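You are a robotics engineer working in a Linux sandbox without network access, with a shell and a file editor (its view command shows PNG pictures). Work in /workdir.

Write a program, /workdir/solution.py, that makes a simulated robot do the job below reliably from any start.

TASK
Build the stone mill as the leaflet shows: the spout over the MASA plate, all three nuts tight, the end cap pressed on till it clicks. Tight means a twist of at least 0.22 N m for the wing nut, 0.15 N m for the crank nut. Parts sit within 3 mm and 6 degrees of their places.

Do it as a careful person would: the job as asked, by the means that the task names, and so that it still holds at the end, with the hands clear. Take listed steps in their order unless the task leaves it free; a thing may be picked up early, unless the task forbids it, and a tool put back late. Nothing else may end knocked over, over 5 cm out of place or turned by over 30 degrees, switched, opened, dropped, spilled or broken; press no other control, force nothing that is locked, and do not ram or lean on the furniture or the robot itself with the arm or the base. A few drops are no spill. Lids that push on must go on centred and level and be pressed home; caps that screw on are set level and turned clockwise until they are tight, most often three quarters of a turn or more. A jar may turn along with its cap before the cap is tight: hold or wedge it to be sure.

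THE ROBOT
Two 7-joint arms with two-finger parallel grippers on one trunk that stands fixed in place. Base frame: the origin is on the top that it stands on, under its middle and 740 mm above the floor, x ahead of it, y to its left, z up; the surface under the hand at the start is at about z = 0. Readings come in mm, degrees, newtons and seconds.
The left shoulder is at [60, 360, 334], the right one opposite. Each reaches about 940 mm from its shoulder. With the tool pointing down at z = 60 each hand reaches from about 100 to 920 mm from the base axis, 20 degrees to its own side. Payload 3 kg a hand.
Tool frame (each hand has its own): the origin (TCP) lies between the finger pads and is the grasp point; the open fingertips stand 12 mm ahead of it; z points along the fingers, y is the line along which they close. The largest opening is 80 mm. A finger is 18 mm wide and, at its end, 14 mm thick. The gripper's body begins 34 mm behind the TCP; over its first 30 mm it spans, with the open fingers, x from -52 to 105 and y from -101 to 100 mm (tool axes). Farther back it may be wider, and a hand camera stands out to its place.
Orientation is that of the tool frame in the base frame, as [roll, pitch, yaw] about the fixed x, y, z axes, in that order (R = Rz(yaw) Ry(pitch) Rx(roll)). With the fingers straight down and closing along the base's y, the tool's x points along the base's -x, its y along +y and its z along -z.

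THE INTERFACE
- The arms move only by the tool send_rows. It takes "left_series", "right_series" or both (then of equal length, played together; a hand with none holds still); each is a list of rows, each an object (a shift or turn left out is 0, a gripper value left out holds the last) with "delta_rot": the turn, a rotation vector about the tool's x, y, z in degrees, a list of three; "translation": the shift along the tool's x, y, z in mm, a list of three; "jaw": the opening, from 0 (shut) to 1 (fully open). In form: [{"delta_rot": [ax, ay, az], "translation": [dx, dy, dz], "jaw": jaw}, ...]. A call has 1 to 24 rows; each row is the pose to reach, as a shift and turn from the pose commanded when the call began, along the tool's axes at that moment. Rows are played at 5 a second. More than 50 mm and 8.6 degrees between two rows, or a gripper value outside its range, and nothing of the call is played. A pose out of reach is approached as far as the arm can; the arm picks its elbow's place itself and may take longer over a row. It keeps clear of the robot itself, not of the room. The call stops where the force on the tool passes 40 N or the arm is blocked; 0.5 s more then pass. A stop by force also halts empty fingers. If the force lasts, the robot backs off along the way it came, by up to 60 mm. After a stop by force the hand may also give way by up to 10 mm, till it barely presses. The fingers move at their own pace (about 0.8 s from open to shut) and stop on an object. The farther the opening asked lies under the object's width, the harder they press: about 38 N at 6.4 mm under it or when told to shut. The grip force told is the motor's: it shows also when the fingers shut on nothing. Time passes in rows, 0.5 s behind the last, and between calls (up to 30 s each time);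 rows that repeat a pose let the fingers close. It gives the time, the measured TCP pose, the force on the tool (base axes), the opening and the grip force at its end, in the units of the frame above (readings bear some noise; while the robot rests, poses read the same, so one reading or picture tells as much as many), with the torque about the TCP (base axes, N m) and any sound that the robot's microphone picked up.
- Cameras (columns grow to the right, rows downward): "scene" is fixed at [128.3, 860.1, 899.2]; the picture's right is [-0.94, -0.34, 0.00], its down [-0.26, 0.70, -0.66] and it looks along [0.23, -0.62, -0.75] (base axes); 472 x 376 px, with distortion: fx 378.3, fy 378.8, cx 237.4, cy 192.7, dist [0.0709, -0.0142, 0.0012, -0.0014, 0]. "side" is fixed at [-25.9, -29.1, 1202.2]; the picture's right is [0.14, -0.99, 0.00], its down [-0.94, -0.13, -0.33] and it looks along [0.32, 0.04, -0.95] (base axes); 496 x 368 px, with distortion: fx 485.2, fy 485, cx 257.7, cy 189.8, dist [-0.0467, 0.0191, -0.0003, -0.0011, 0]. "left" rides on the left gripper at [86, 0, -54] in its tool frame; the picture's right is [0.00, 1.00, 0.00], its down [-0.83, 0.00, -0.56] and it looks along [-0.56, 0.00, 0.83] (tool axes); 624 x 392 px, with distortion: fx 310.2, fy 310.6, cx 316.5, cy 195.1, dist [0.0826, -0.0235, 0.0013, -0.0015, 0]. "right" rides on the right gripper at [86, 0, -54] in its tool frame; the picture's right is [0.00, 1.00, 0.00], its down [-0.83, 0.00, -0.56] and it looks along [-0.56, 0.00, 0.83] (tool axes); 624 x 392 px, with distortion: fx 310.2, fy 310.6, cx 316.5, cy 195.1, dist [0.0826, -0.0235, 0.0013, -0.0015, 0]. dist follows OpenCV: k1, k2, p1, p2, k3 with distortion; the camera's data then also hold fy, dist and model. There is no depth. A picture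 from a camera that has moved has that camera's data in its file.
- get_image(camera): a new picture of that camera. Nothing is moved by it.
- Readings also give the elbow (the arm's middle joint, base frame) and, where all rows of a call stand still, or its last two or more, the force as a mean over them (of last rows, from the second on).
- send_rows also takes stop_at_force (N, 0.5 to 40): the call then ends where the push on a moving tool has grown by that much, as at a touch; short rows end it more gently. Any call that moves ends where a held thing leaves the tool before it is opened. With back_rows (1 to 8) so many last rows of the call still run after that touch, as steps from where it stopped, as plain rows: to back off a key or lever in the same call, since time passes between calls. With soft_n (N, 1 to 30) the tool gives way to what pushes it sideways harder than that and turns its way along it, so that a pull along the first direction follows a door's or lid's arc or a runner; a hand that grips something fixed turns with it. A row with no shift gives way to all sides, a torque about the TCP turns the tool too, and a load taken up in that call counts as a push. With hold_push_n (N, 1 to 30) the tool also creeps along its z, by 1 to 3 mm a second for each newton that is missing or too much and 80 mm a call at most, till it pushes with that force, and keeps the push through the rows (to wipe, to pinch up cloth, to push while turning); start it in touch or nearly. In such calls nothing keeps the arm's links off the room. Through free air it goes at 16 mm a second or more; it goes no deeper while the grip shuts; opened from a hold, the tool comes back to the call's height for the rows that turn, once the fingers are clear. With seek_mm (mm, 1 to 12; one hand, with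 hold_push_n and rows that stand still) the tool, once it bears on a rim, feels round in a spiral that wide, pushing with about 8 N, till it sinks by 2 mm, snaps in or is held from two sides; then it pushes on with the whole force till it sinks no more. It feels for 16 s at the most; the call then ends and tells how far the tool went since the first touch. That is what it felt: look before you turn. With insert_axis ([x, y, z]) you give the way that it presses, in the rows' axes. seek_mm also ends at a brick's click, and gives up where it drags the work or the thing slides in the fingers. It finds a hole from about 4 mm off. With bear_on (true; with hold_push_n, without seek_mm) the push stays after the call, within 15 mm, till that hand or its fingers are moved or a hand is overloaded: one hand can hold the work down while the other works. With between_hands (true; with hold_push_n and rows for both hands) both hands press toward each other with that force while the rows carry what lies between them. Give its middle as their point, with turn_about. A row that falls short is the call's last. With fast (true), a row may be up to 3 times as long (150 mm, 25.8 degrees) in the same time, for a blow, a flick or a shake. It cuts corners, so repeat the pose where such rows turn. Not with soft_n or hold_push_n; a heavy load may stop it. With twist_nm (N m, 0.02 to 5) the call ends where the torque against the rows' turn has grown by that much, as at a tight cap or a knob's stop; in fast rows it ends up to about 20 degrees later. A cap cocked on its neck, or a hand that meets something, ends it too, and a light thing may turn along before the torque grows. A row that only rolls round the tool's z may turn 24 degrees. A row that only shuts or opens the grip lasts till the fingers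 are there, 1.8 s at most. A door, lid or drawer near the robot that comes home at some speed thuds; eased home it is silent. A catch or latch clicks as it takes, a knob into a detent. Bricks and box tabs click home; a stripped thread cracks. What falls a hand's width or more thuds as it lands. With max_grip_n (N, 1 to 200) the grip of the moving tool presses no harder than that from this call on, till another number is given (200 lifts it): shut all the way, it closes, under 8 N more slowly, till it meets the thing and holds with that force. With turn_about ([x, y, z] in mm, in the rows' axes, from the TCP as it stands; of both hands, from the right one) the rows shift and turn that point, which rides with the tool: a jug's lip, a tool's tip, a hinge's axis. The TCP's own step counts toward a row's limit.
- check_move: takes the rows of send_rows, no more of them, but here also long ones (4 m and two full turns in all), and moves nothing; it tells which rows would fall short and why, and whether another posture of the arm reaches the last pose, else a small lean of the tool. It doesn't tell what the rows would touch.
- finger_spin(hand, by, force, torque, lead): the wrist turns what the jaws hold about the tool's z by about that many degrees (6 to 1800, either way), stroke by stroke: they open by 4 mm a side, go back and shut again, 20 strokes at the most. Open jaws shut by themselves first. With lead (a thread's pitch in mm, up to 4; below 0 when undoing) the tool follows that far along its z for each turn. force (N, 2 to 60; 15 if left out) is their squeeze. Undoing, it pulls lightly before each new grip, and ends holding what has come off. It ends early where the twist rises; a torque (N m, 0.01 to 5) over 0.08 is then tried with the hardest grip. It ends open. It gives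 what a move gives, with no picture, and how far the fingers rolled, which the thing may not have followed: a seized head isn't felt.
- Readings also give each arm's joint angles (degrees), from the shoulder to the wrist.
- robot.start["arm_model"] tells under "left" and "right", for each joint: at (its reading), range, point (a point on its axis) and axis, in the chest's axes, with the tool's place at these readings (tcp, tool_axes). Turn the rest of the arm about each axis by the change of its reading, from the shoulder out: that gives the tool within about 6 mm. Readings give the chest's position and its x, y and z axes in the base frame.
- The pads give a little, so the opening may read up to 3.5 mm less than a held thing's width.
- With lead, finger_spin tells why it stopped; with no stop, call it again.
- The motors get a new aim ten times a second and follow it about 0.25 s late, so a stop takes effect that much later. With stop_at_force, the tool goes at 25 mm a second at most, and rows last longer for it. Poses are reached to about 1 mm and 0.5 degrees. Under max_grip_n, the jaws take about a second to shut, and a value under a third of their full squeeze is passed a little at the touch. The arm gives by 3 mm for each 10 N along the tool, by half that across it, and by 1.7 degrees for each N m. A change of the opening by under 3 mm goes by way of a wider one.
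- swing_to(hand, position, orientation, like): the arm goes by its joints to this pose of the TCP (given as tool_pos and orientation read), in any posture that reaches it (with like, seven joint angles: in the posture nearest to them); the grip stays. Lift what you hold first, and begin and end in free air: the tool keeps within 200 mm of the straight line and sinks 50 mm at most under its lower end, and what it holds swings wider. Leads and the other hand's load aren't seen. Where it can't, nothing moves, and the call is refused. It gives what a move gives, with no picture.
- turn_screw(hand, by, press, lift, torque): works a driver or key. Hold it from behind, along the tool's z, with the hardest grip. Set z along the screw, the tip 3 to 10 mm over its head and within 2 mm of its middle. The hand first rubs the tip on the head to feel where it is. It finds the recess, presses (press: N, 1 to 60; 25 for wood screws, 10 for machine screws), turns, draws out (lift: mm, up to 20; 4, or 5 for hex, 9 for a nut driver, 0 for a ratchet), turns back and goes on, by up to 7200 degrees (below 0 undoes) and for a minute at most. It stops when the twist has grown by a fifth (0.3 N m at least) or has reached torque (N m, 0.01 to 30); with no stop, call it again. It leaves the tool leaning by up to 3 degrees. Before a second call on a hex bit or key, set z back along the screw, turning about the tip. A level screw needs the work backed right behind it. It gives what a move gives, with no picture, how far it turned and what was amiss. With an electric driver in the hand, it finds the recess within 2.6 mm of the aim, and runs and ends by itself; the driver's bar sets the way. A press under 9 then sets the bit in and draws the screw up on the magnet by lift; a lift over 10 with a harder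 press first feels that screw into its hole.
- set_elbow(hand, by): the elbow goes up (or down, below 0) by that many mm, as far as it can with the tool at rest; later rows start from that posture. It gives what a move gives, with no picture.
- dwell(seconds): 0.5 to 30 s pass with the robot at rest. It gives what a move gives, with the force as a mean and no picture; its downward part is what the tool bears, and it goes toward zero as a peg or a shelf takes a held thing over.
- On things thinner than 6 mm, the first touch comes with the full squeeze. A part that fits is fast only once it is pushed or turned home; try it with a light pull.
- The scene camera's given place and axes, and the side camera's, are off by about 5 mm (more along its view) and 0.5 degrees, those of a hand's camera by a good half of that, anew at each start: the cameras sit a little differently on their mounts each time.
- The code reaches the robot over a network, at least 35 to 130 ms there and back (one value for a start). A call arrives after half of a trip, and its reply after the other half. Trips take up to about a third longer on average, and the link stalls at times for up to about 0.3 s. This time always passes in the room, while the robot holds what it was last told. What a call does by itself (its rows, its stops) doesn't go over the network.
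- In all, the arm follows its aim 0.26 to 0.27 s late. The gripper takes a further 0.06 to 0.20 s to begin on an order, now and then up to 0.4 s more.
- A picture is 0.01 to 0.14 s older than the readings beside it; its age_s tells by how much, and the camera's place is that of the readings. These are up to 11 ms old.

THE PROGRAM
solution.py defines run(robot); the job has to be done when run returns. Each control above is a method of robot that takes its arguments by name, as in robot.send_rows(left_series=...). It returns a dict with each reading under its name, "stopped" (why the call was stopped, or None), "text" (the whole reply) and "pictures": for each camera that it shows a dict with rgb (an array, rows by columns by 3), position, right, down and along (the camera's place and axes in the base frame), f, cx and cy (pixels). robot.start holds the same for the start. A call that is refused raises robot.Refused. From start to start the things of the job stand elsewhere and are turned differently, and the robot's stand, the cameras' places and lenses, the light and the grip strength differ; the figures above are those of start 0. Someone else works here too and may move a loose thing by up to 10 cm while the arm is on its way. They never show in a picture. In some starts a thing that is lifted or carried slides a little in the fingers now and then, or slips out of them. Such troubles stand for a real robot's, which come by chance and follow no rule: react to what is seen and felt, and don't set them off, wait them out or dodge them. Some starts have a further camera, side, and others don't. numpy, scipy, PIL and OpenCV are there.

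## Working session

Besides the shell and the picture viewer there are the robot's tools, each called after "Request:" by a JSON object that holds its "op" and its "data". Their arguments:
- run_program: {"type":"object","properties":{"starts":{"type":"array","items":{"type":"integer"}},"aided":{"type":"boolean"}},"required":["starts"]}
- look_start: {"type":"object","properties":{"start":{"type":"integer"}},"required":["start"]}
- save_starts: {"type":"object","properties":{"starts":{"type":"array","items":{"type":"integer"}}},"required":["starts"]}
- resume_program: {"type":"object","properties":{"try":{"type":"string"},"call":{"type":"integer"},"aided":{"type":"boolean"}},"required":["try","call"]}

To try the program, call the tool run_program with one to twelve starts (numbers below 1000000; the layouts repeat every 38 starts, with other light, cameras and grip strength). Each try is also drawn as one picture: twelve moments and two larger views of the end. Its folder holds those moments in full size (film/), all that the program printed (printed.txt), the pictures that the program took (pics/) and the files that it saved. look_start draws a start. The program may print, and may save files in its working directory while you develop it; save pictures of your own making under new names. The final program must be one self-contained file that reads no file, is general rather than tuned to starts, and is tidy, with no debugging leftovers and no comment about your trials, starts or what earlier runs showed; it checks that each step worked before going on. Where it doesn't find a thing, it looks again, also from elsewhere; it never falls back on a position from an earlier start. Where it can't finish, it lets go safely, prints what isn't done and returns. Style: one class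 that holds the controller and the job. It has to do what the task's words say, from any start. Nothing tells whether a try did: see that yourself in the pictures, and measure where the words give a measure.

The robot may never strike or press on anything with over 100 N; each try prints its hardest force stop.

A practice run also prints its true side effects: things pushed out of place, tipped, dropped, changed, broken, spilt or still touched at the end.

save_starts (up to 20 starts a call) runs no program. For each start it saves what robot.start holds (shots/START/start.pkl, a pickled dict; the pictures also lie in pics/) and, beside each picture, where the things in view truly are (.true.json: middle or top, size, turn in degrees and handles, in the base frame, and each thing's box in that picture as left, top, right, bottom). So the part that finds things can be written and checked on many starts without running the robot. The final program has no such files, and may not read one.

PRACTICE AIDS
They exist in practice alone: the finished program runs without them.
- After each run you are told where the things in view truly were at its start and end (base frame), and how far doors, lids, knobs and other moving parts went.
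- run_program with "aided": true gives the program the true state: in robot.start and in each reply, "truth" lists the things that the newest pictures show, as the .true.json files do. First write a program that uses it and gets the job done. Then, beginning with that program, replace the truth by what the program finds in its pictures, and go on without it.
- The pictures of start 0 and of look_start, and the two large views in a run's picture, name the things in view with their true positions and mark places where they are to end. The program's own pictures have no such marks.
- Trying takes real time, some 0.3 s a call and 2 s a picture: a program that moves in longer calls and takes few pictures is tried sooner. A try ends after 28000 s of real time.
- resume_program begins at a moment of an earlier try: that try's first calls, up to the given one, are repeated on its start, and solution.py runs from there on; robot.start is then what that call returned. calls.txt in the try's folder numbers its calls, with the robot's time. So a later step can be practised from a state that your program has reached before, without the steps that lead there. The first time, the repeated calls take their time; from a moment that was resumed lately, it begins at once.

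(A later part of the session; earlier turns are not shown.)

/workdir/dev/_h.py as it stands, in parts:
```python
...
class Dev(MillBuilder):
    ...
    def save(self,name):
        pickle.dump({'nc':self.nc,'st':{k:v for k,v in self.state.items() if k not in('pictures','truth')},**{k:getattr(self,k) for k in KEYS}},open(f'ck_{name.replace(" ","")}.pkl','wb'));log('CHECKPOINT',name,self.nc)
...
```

View /workdir/runs/043_start119/film.png

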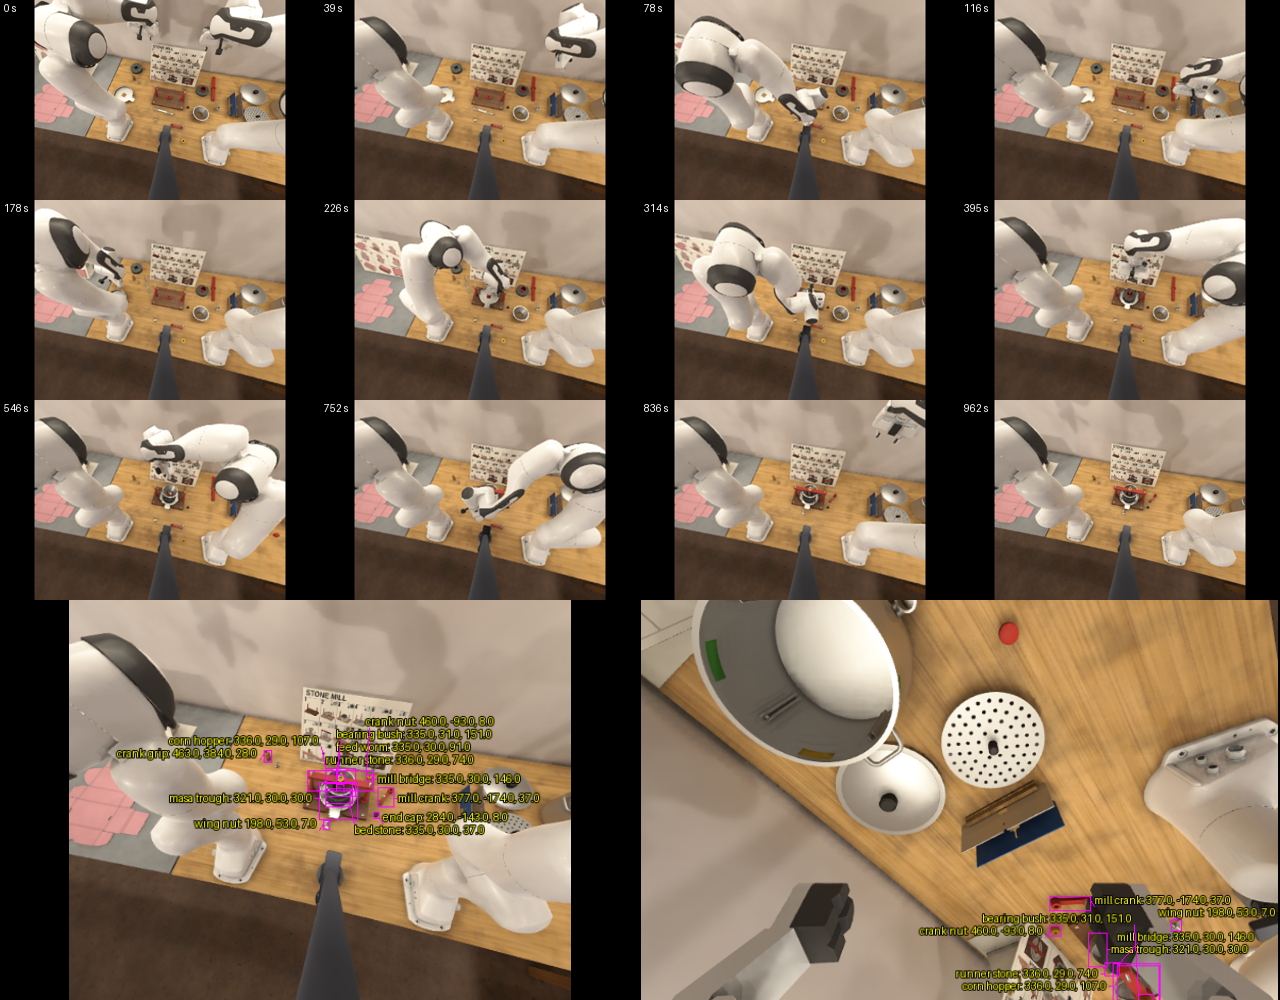

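View /workdir/runs/043_start113/film.png

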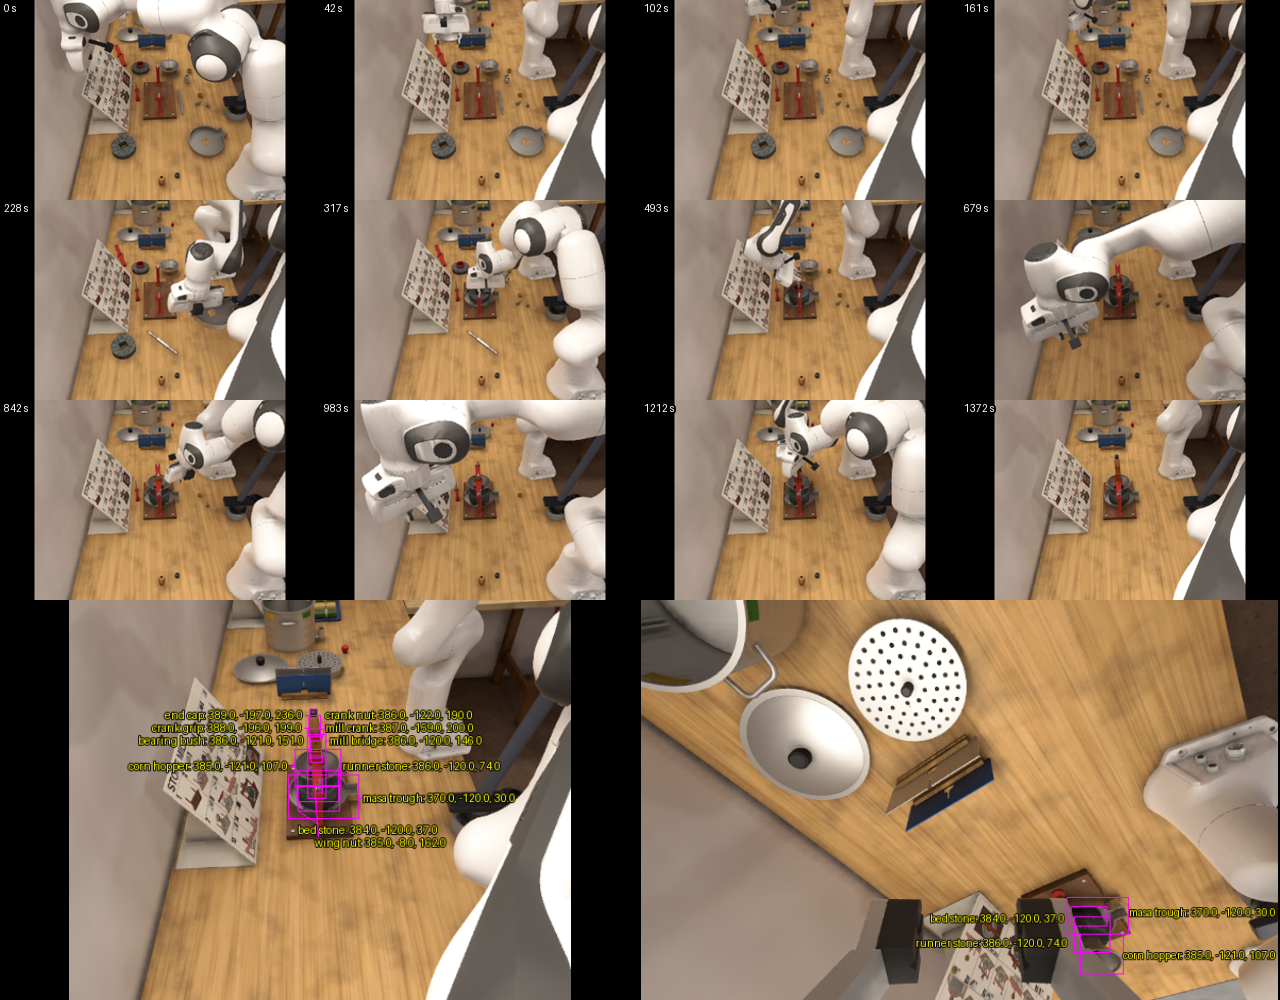

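```bash
cd /workdir && for s in 114 120 123 113; do echo == $s; ls runs/043_start$s/film | tr '\n' ' '; echo; ls runs/043_start$s/pics/*.png | xargs -n1 basename | tr '\n' ' '; echo; done; grep -n -i -E "force|stop" runs/043_start113/calls.txt | head; grep -n -i -E "force|stop" runs/043_start123/calls.txt | head; grep -n "lost their grip" -B32 -A22 solution.py
```

```text
== 114
00_0s.png 01_35s.png 02_88s.png 03_154s.png 04_217s.png 05_302s.png 06_465s.png 07_643s.png 08_836s.png 09_978s.png 10_1145s.png 11_1312s.png 
000_left.png 000_right.png 000_scene.png 000_side.png 006_left.png 008_left.png 011_left.png 013_left.png 015_left.png 018_left.png 020_left.png 027_right.png 029_right.png 032_right.png 034_right.png 039_left.png 042_left.png 044_left.png 046_left.png 055_left.png 062_left.png 066_left.png 071_left.png 073_left.png 075_left.png 084_right.png 086_right.png 089_right.png 092_right.png 102_left.png 104_left.png 108_left.png 116_left.png 120_left.png 124_left.png 129_left.png 131_left.png 139_left.png 142_left.png 145_left.png 153_left.png 155_left.png 163_left.png 169_left.png 171_left.png 174_left.png 181_left.png 183_left.png 192_left.png 199_left.png 201_left.png 205_left.png 213_left.png 216_left.png 228_left.png 236_right.png 238_right.png 241_right.png 247_right.png 249_right.png 261_right.png 268_right.png 270_right.png 273_right.png 280_right.png 285_right.png 290_right.png 292_right.png 295_right.png 299_right.png 302_right.png 313_right.png 320_right.png 322_right.png 325_right.png 332_right.png 334_right.png 342_right.png 348_right.png 350_right.png 353_right.png 360_right.png 362_right.png 375_right.png 380_right.png 382_right.png 385_right.png 393_right.png 397_right.png 400_right.png 402_right.png 405_right.png 410_right.png 412_right.png 420_right.png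 430_left.png 432_left.png 435_left.png 442_left.png 446_left.png 457_right.png 459_right.png 462_right.png 468_right.png 470_right.png 508_right.png 515_right.png 517_right.png 520_right.png 527_right.png 529_right.png 565_right.png 573_left.png 575_left.png 578_left.png 588_left.png 590_left.png 598_left.png 604_left.png 610_left.png 612_left.png 615_left.png 620_left.png 622_left.png 629_left.png 642_left.png 646_left.png 652_left.png 711_left.png 716_left.png 724_right.png 726_right.png 729_right.png 734_right.png 736_right.png 744_right.png 746_right.png 751_right.png 753_right.png 756_right.png 761_right.png 763_right.png 770_right.png 
== 120
00_0s.png 01_38s.png 02_89s.png 03_164s.png 04_228s.png 05_318s.png 06_443s.png 07_610s.png 08_796s.png 09_985s.png 10_1154s.png 11_1308s.png 
000_left.png 000_right.png 000_scene.png 000_side.png 005_left.png 007_left.png 010_left.png 012_left.png 015_left.png 021_right.png 023_right.png 026_right.png 028_right.png 030_right.png 033_right.png 040_left.png 042_left.png 045_left.png 047_left.png 052_left.png 054_left.png 057_left.png 059_left.png 068_right.png 070_right.png 073_right.png 075_right.png 077_right.png 082_right.png 094_left.png 097_left.png 100_left.png 108_left.png 113_left.png 125_right.png 136_left.png 139_left.png 143_left.png 145_left.png 148_left.png 159_left.png 161_left.png 169_left.png 179_left.png 181_left.png 184_left.png 191_left.png 194_left.png 196_left.png 206_left.png 216_left.png 218_left.png 221_left.png 229_left.png 231_left.png 243_left.png 253_right.png 255_right.png 258_right.png 265_right.png 267_right.png 283_right.png 293_right.png 295_right.png 298_right.png 310_right.png 314_right.png 319_right.png 322_right.png 325_right.png 330_right.png 332_right.png 343_right.png 347_right.png 356_right.png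 358_right.png 361_right.png 367_right.png 369_right.png 378_right.png 384_right.png 386_right.png 389_right.png 396_right.png 398_right.png 407_right.png 416_right.png 418_right.png 421_right.png 429_right.png 431_right.png 440_right.png 446_right.png 448_right.png 451_right.png 461_right.png 463_right.png 499_right.png 511_left.png 514_left.png 517_left.png 527_left.png 529_left.png 564_left.png 570_left.png 573_left.png 576_left.png 581_left.png 583_left.png 594_left.png 601_left.png 609_right.png 611_right.png 614_right.png 620_right.png 622_right.png 640_right.png 647_left.png 652_left.png 705_left.png 711_left.png 718_left.png 720_left.png 723_left.png 729_left.png 731_left.png 738_left.png 741_left.png 750_right.png 752_right.png 755_right.png 766_right.png 768_right.png 775_right.png 
== 123
00_0s.png 01_37s.png 02_93s.png 03_179s.png 04_257s.png 05_357s.png 06_497s.png 07_686s.png 08_894s.png 09_1104s.png 10_1292s.png 11_1442s.png 
000_left.png 000_right.png 000_scene.png 000_side.png 004_left.png 010_right.png 015_left.png 018_left.png 020_left.png 023_left.png 030_right.png 032_right.png 034_right.png 037_right.png 039_right.png 041_right.png 048_left.png 050_left.png 052_left.png 055_left.png 057_left.png 059_left.png 062_left.png 064_left.png 073_right.png 075_right.png 079_right.png 081_right.png 088_right.png 091_right.png 101_left.png 106_left.png 109_left.png 122_right.png 124_right.png 128_right.png 134_right.png 139_right.png 149_left.png 159_right.png 162_right.png 165_right.png 171_right.png 174_right.png 183_right.png 191_left.png 194_left.png 197_left.png 203_left.png 205_left.png 212_left.png 217_left.png 226_left.png 228_left.png 232_left.png 239_left.png 241_left.png 252_left.png 261_right.png 263_right.png 266_right.png 272_right.png 274_right.png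 287_right.png 292_right.png 294_right.png 297_right.png 303_right.png 305_right.png 318_right.png 324_right.png 326_right.png 329_right.png 335_right.png 337_right.png 345_right.png 351_right.png 353_right.png 356_right.png 361_right.png 363_right.png 373_right.png 380_right.png 382_right.png 385_right.png 392_right.png 394_right.png 406_right.png 416_left.png 419_left.png 422_left.png 429_left.png 431_left.png 467_left.png 477_left.png 479_left.png 482_left.png 494_left.png 499_left.png 504_left.png 506_left.png 509_left.png 516_left.png 518_left.png 555_left.png 558_left.png 567_left.png 572_left.png 574_left.png 577_left.png 583_left.png 587_left.png 594_left.png 596_left.png 599_left.png 606_left.png 608_left.png 615_left.png 624_left.png 626_left.png 630_left.png 641_left.png 645_left.png 654_right.png 656_right.png 659_right.png 665_right.png 667_right.png 684_right.png 691_left.png 697_left.png 751_left.png 756_left.png 761_left.png 763_left.png 766_left.png 772_left.png 774_left.png 781_left.png 784_left.png 789_left.png 791_left.png 794_left.png 800_left.png 802_left.png 810_left.png 
== 113
00_0s.png 01_42s.png 02_102s.png 03_161s.png 04_228s.png 05_317s.png 06_493s.png 07_679s.png 08_842s.png 09_983s.png 10_1212s.png 11_1372s.png 
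000_left.png 000_right.png 000_scene.png 000_side.png 003_left.png 010_right.png 015_left.png 017_left.png 020_left.png 022_left.png 030_right.png 032_right.png 034_right.png 037_right.png 039_right.png 042_right.png 047_left.png 050_left.png 052_left.png 056_left.png 059_left.png 062_left.png 064_left.png 073_right.png 078_right.png 080_right.png 089_left.png 096_right.png 099_right.png 101_right.png 111_left.png 113_left.png 117_left.png 122_left.png 127_left.png 137_right.png 139_right.png 142_right.png 148_right.png 150_right.png 158_right.png 167_left.png 169_left.png 173_left.png 178_left.png 180_left.png 188_left.png 194_left.png 200_left.png 207_left.png 216_left.png 219_left.png 222_left.png 230_left.png 232_left.png 243_left.png 253_right.png 255_right.png 258_right.png 265_right.png 267_right.png 279_right.png 285_right.png 288_right.png 291_right.png 297_right.png 299_right.png 311_right.png 316_right.png 319_right.png 322_right.png 327_right.png 329_right.png 338_right.png 347_right.png 349_right.png 352_right.png 360_right.png 362_right.png 371_right.png 379_right.png 381_right.png 384_right.png 390_right.png 394_right.png 398_right.png 400_right.png 404_right.png 409_right.png 411_right.png 420_right.png 429_left.png 431_left.png 434_left.png 440_left.png 442_left.png 479_right.png 482_right.png 490_right.png 500_left.png 502_left.png 505_left.png 511_left.png 513_left.png 549_left.png 558_right.png 560_right.png 563_right.png 568_right.png 572_right.png 579_right.png 581_right.png 584_right.png 589_right.png 591_right.png 599_right.png 609_left.png 611_left.png 614_left.png 618_left.png 620_left.png 636_left.png 641_left.png 646_left.png 701_left.png 710_right.png 717_left.png 719_left.png 722_left.png 728_left.png 730_left.png 737_left.png 739_left.png 747_right.png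 750_right.png 753_right.png 757_right.png 759_right.png 766_right.png 
2305-        if support < 0.4 or norm(miss[:3]) > 3 or norm(miss[3:5]) > 4:
2306-            self.look_at_seat(part, [seat], 1.5, 0.15)
2307-        if not part.seated:
2308-            raise Trouble(f"the {part.name} is not in its seat")
2309-
2310-    # ------------------------------------------------------------ nuts and the cap
2311-
2312-    def free_turn(self, hand, part):
2313-        """How far the tool can roll back and ahead; over the crank nut its body has to stay clear of the pin."""
2314-        arm, span, off = self.arms[hand], 180, 0
2315-        if part.sort == "crank nut":
2316-            span, off = NUT_STROKE, wrap(yaw_of(self.tool(hand)) - yaw_of(self.parts["crank"].pose), 180)
2317-        low, high = np.sort((arm.limits[:, 6] - self.joints(hand)[6]) * np.sign(arm.axes[6] @ arm.tool[:3, 2]))
2318-        return max(min(-low - 10, span - off), 0), min(high - 10, span + off)
2319-
2320-    def roll(self, hand, part, angle, pace, torque):
2321-        """Turns the gripped nut clockwise while bearing down on it; tells if its twist reached the torque."""
2322-        count, before = int(np.ceil(angle / pace)), self.tool(hand)
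2323-        poses = [self.commanded(hand) @ turn(z=angle * k / count) for k in range(1, count + 1)]
2324-        stopped = self.bear_down(hand, poses, 3, twist_nm=torque)
2325-        rolled = wrap(yaw_of(before) - yaw_of(self.tool(hand)) - 150) + 150
2326-        sunk = min(NUT_LEAD[part.sort] * rolled / 360, part.pose[2, 3] - NUT_HOME[part.sort])
2327-        part.pose = shift(*np.array(self.state[hand + "_force"][:2]) / 20, -sunk) @ part.pose @ turn(z=-rolled)
2328-        return "torque" in (stopped or "") or self.state[hand + "_moment"][2] > torque - 0.04
2329-
2330-    def regrip(self, hand, part, grasp, back):
2331-        """Lets go of the nut, rolls back and grips it again."""
2332-        over_nut = shift(*part.pose[:3, 3] + grasp.pose[:3, 3]) @ turn(z=yaw_of(self.commanded(hand) @ DOWN)) @ DOWN
2333-        centred, count = inv(self.commanded(hand)) @ over_nut, int(np.ceil(back / 23.5))
2334-        steps = [np.eye(4), centred] + [centred @ turn(z=-back * k / count) for k in range(1, count + 1)]
2335-        self.play(hand, steps + steps[-1:], [part_span(part.shape) + 12] * len(steps) + [0])
2336-        if abs(self.opening(hand) - grasp.width) > 4:
2337:            raise Trouble(f"the fingers lost their grip on the {part.name}")
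2338-
2339-    def screw_down(self, part, move, strokes):
2340-        """Runs the gripped nut down in quick strokes until it is snug, then turns it slowly; tells if it got tight.
2341-
2342-        A weak grip slides round on a tight nut, so less twist is asked each time, but always more than the task asks.
2343-        """
2344-        hand, snug, slides = move.hand, False, 0
2345-        for _ in range(strokes):
2346-            ahead = self.free_turn(hand, part)[1]
2347-            if ahead > 45 and snug:
2348-                if self.roll(hand, part, min(ahead, 66), 3, NUT_TWIST[part.sort] * max(1 - slides / 12, 0.72)):
2349-                    return True
2350-                snug, slides = False, slides + 1
2351-            elif ahead > 25 and not snug:
2352-                snug = self.roll(hand, part, ahead, 22.5, 0.15)
2353-                slides = slides if snug else 0
2354-            back = self.free_turn(hand, part)[0]
2355-            self.regrip(hand, part, move.grasp, back - back % 180 if part.kind.period else back)
2356-        return False
2357-
2358-    def tighten(self, part, move):
2359-        tight = self.screw_down(part, move, 40)
```

View /workdir/runs/043_start114/film.png

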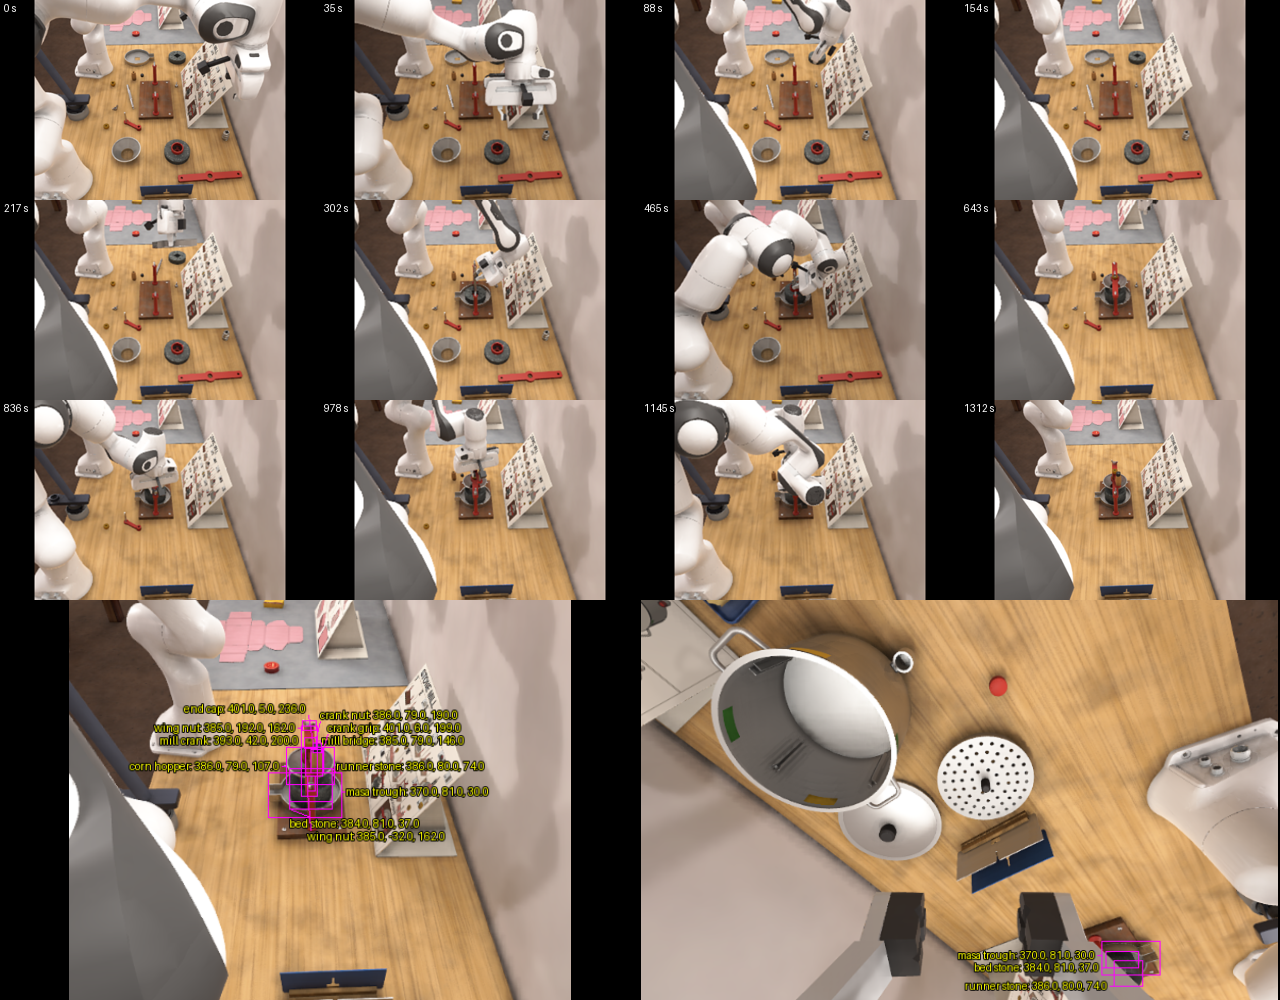

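View /workdir/runs/043_start120/film.png

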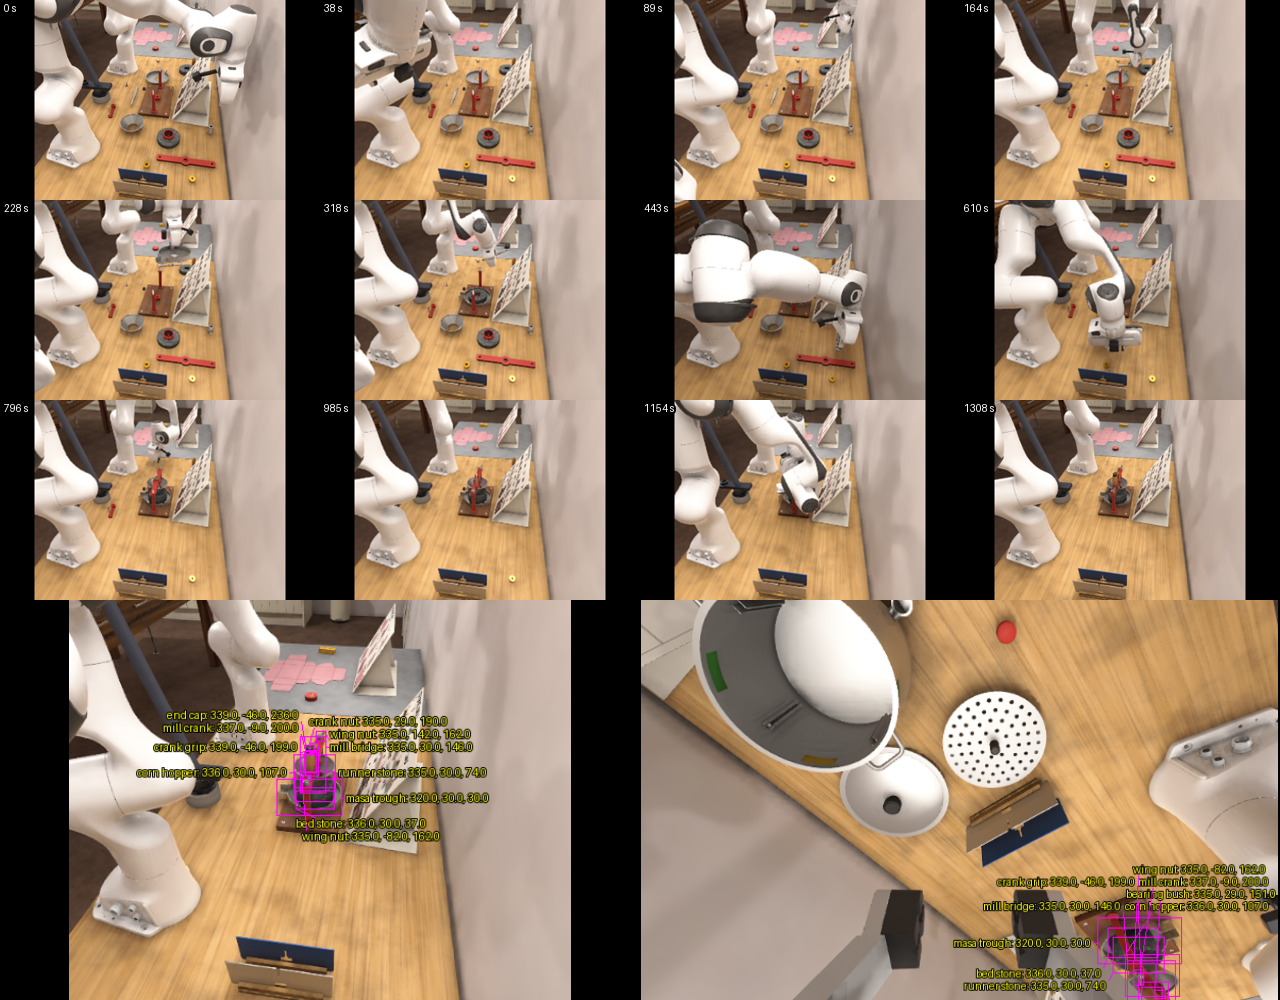

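View /workdir/runs/043_start123/film.png

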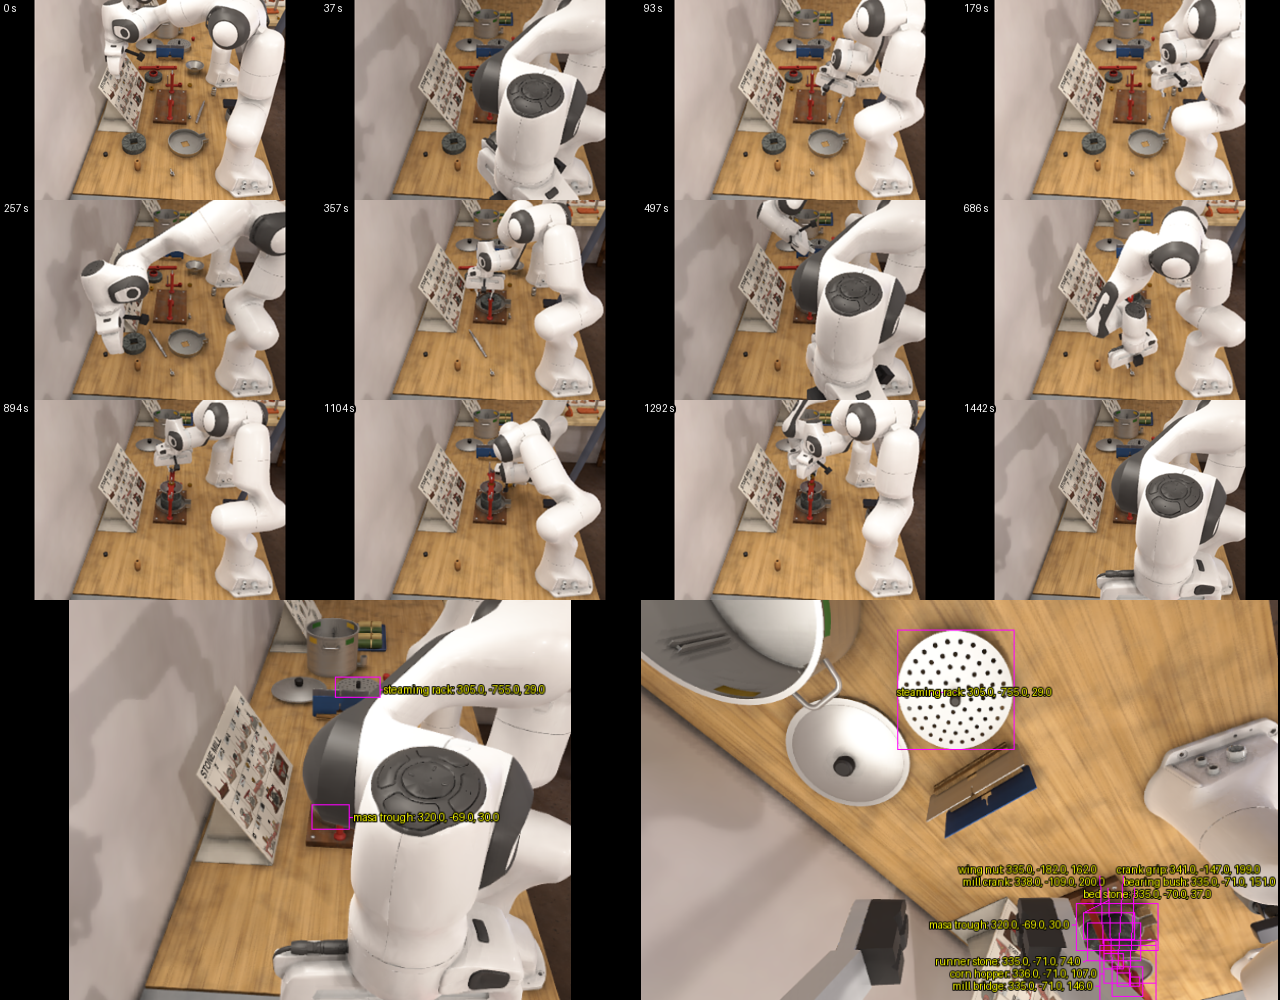

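```bash
cd /workdir && python3 - <<'E'
from PIL import Image, ImageDraw
items=[('114','313_right'),('114','342_right'),('120','343_right'),('120','378_right'),('113','479_right'),('113','482_right'),('113','490_right'),('123','555_left'),('123','567_left')]
W,H=624,392
m=Image.new('RGB',(W*3,H*3))
for i,(s,n) in enumerate(items):
    im=Image.open(f'runs/043_start{s}/pics/{n}.png').convert('RGB')
    ImageDraw.Draw(im).text((5,5),f'{s} {n}',fill=(255,255,0))
    m.paste(im,((i%3)*W,(i//3)*H))
m.save('/tmp/check043.png')
E
sed -n 2358,2420p solution.py; grep -n "def run" -A45 solution.py | tail -110; echo; sed -n 405,465p runs/043_start113/calls.txt | cut -c1-100 | paste - - - ; cat runs/043_start113/printed.txt
```

```text
    def tighten(self, part, move):
        tight = self.screw_down(part, move, 40)
        self.release(move.hand, part_span(part.shape) + 12, 40)
        if not tight:
            raise Trouble(f"the {part.name} would not get tight")

    def tighten_wing_nut(self, part):
        """Takes hold of a wing nut that is already on its thread, and tightens it."""
        grasps = [grasp for grasp in part.kind.grasps if grasp.exact]
        spots = self.stations(part, [part.pose], grasps, self.pick_rise(part))
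        move = self.best_transfer(spots, spots, self.transfer_costs(spots, spots), True)
        if np.isinf(move.cost):
            raise Trouble(f"no hand can get at the {part.name} to tighten it")
        self.take_hold(part, move)
        self.tighten(part, move)
        self.check_nut(part, move.hand)

    def tighten_crank_nut(self, part):
        """One hand tightens the nut while the other forks the crank's pin, so that the spindle can't turn along."""
        crank = self.parts["crank"].pose
        move = self.plan_pair(crank)
        if np.isinf(move.cost):
            raise Trouble("no hand can hold the crank while the other turns its nut")
        helper, fork = move.helper, move.fork
        part.pose = raised(move.pose, part.pose[2, 3] - move.pose[2, 3])
        self.take_hold(part, move)
        self.set_jaws(helper, fork.opening)
        self.travel(helper, move.fork_joints)
        try:
            self.glide(helper, (crank @ fork.pose @ shift(z=-70), 10), (crank @ fork.pose, 5), stop_at_force=5)
            self.set_jaws(helper, 0)
            if abs(self.opening(helper) - fork.width) > 3:
                raise Trouble("the fingers missed the crank's pin")
            self.set_jaws(helper, fork.width + 4)
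            self.tighten(part, move)
        finally:
            self.set_jaws(helper, fork.opening)
            self.glide(helper, (crank @ fork.pose @ shift(z=-70), 10))
        self.check_nut(part, move.hand)

    def check_nut(self, part, hand):
        """Looks whether the nut has gone all the way down."""
        view, home = self.localise(self.look(hand)), NUT_HOME[part.sort]
        fits = [fit_pose([view], part.shape, raised(part.pose, home + height - part.pose[2, 3]),
                         (1, 1, 1.5, 0.1, 0.1, 15), self.bodies([part.name])) for height in (0, 3.5, 7)]
        reckoned = part.pose[2, 3]
        part.pose = max(fits, key=lambda fit: fit[1] * (1.5 if abs(fit[0][2, 3] - reckoned) < 2 else 1))[0]
        if part.pose[2, 3] > home + 3:
            raise Trouble(f"the {part.name} has stuck on its thread")

    def clicked(self):
        return any("snap" in sound or "click" in sound for sound in self.sounds)

    def press_home(self, hand):
        for force in (12, 22, 32):
            if not self.clicked():
                self.glide(hand, (raised(self.tool(hand), -4 - force / 3), 1), stop_at_force=force)
        if not self.clicked():
            raise Trouble("the end cap did not click")

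    # ------------------------------------------------------------ the job

    def fit_part(self, part):
2556:    def run(self):
2557-        try:
2558-            self.build()
2559-        except self.troubles as trouble:
2560-            print(f"Giving up: {trouble}.")
2561-        finally:
2562-            for step, hand in product((self.free_hand, self.park), self.HANDS):
2563-                with suppress(*self.troubles):
2564-                    step(hand)
2565-        undone = [name for name, part in self.parts.items() if not part.done]
2566-        print("Not done: " + ", ".join(undone) if undone else "The mill is built.")
2567-
2568-
2569:def run(robot):
2570-    MillBuilder(robot).run()

405 725.6 s send_rows	406 728.4 s send_rows	407 732.8 s send_rows
408 735.5 s send_rows	409 740.0 s send_rows	410 742.9 s send_rows
411 747.3 s send_rows	412 750.1 s send_rows	413 754.8 s send_rows
414 757.5 s send_rows	415 761.9 s send_rows	416 764.8 s send_rows
417 769.2 s send_rows	418 772.0 s send_rows	419 776.4 s send_rows
420 779.2 s send_rows	421 783.6 s send_rows	422 786.5 s send_rows
423 789.0 s send_rows	424 793.5 s send_rows	425 794.5 s send_rows
426 797.1 s swing_to	427 799.2 s swing_to	428 802.0 s swing_to
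429 804.1 s swing_to	430 804.2 s get_image	431 809.7 s send_rows
432 813.0 s send_rows	433 813.0 s get_image	434 814.6 s send_rows
435 815.8 s send_rows	436 817.0 s send_rows	437 819.0 s send_rows
438 823.9 s send_rows	439 825.1 s send_rows	440 826.7 s send_rows
441 826.8 s get_image	442 829.1 s send_rows	443 831.7 s swing_to
444 833.5 s swing_to	445 836.1 s swing_to	446 839.0 s swing_to
447 841.6 s swing_to	448 842.6 s swing_to	449 844.2 s swing_to
450 844.3 s get_image	451 847.4 s send_rows	452 847.5 s get_image
453 849.1 s send_rows	454 850.3 s send_rows	455 850.4 s get_image
456 852.0 s send_rows	457 854.3 s swing_to	458 856.0 s swing_to
459 857.8 s swing_to	460 858.9 s swing_to	461 859.0 s get_image
462 859.9 s send_rows	463 860.0 s get_image	464 861.0 s send_rows
465 863.5 s send_rows		
Setback: the fingers lost their grip on the first wing nut.
The mill is built.
```

View /tmp/check043.png

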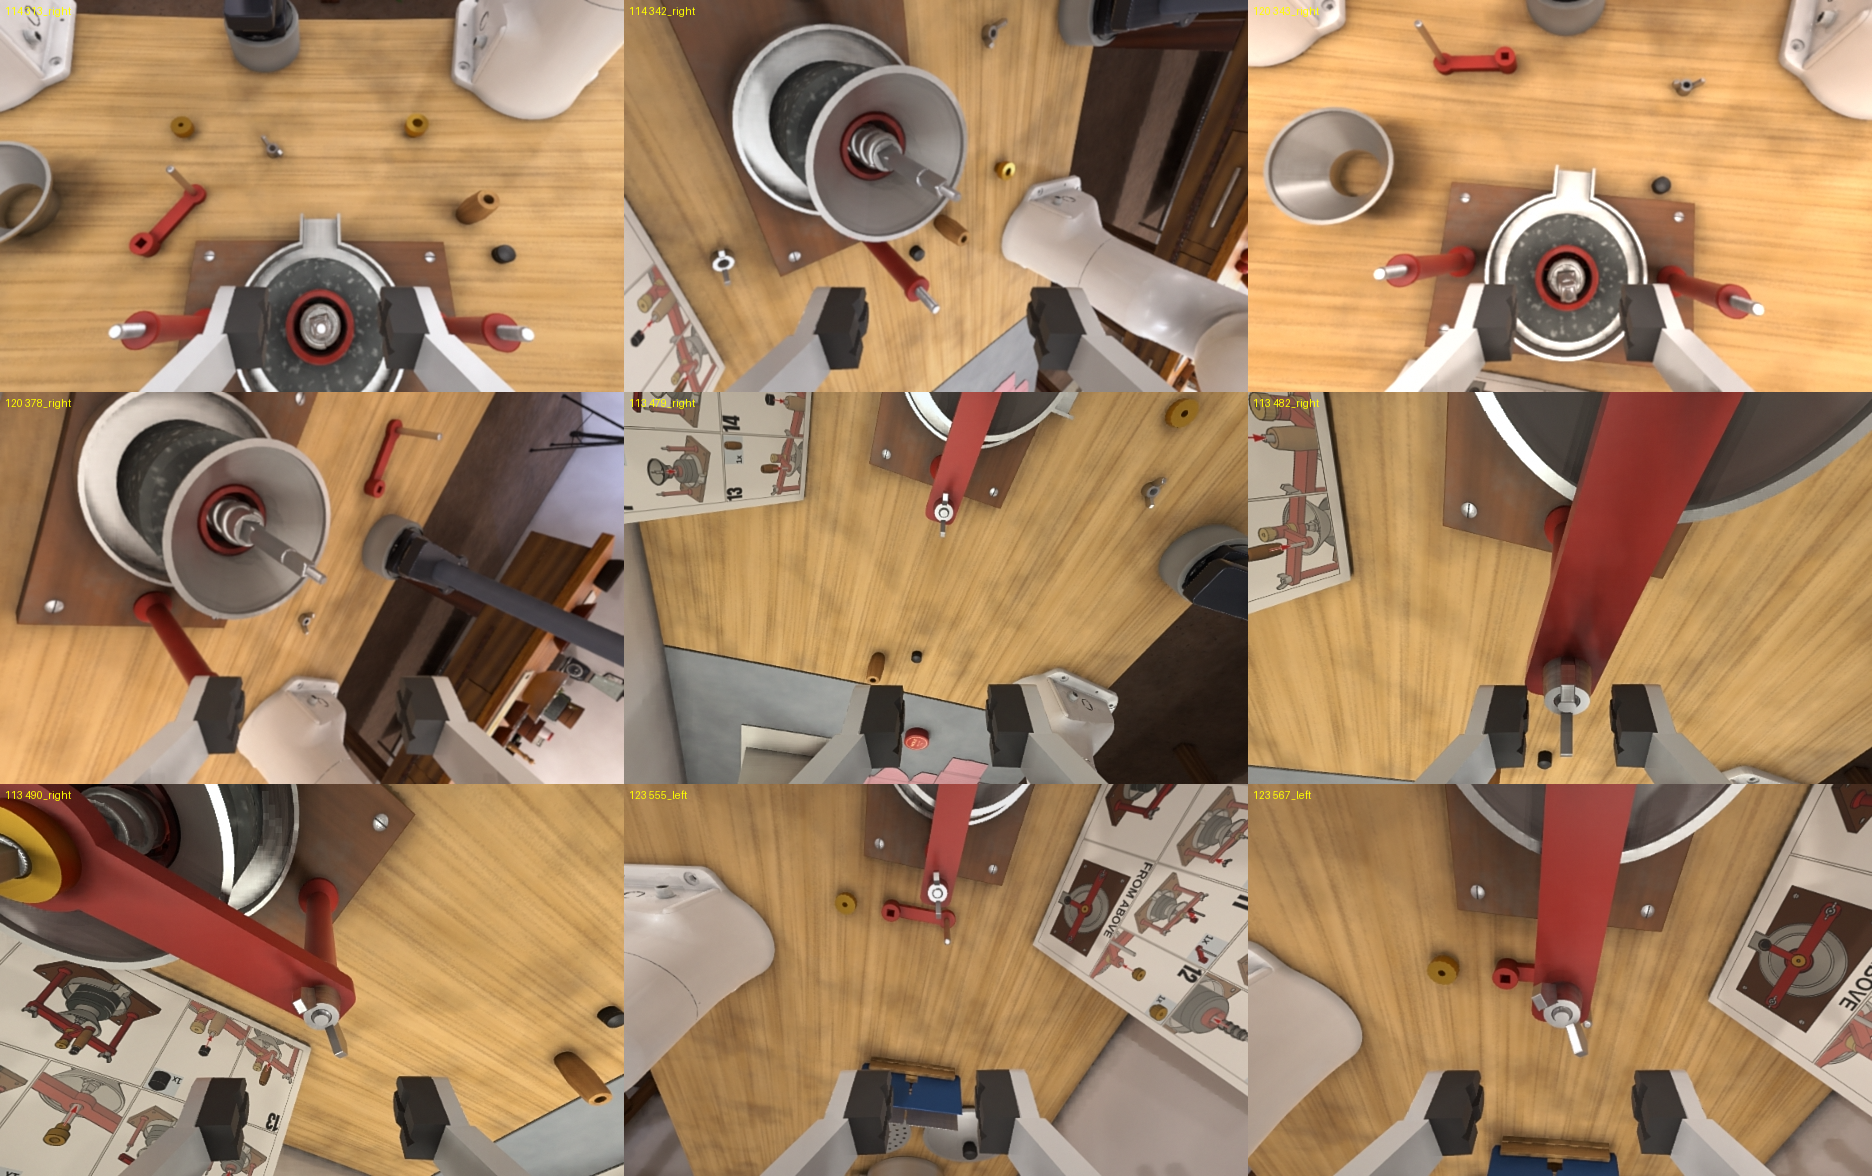

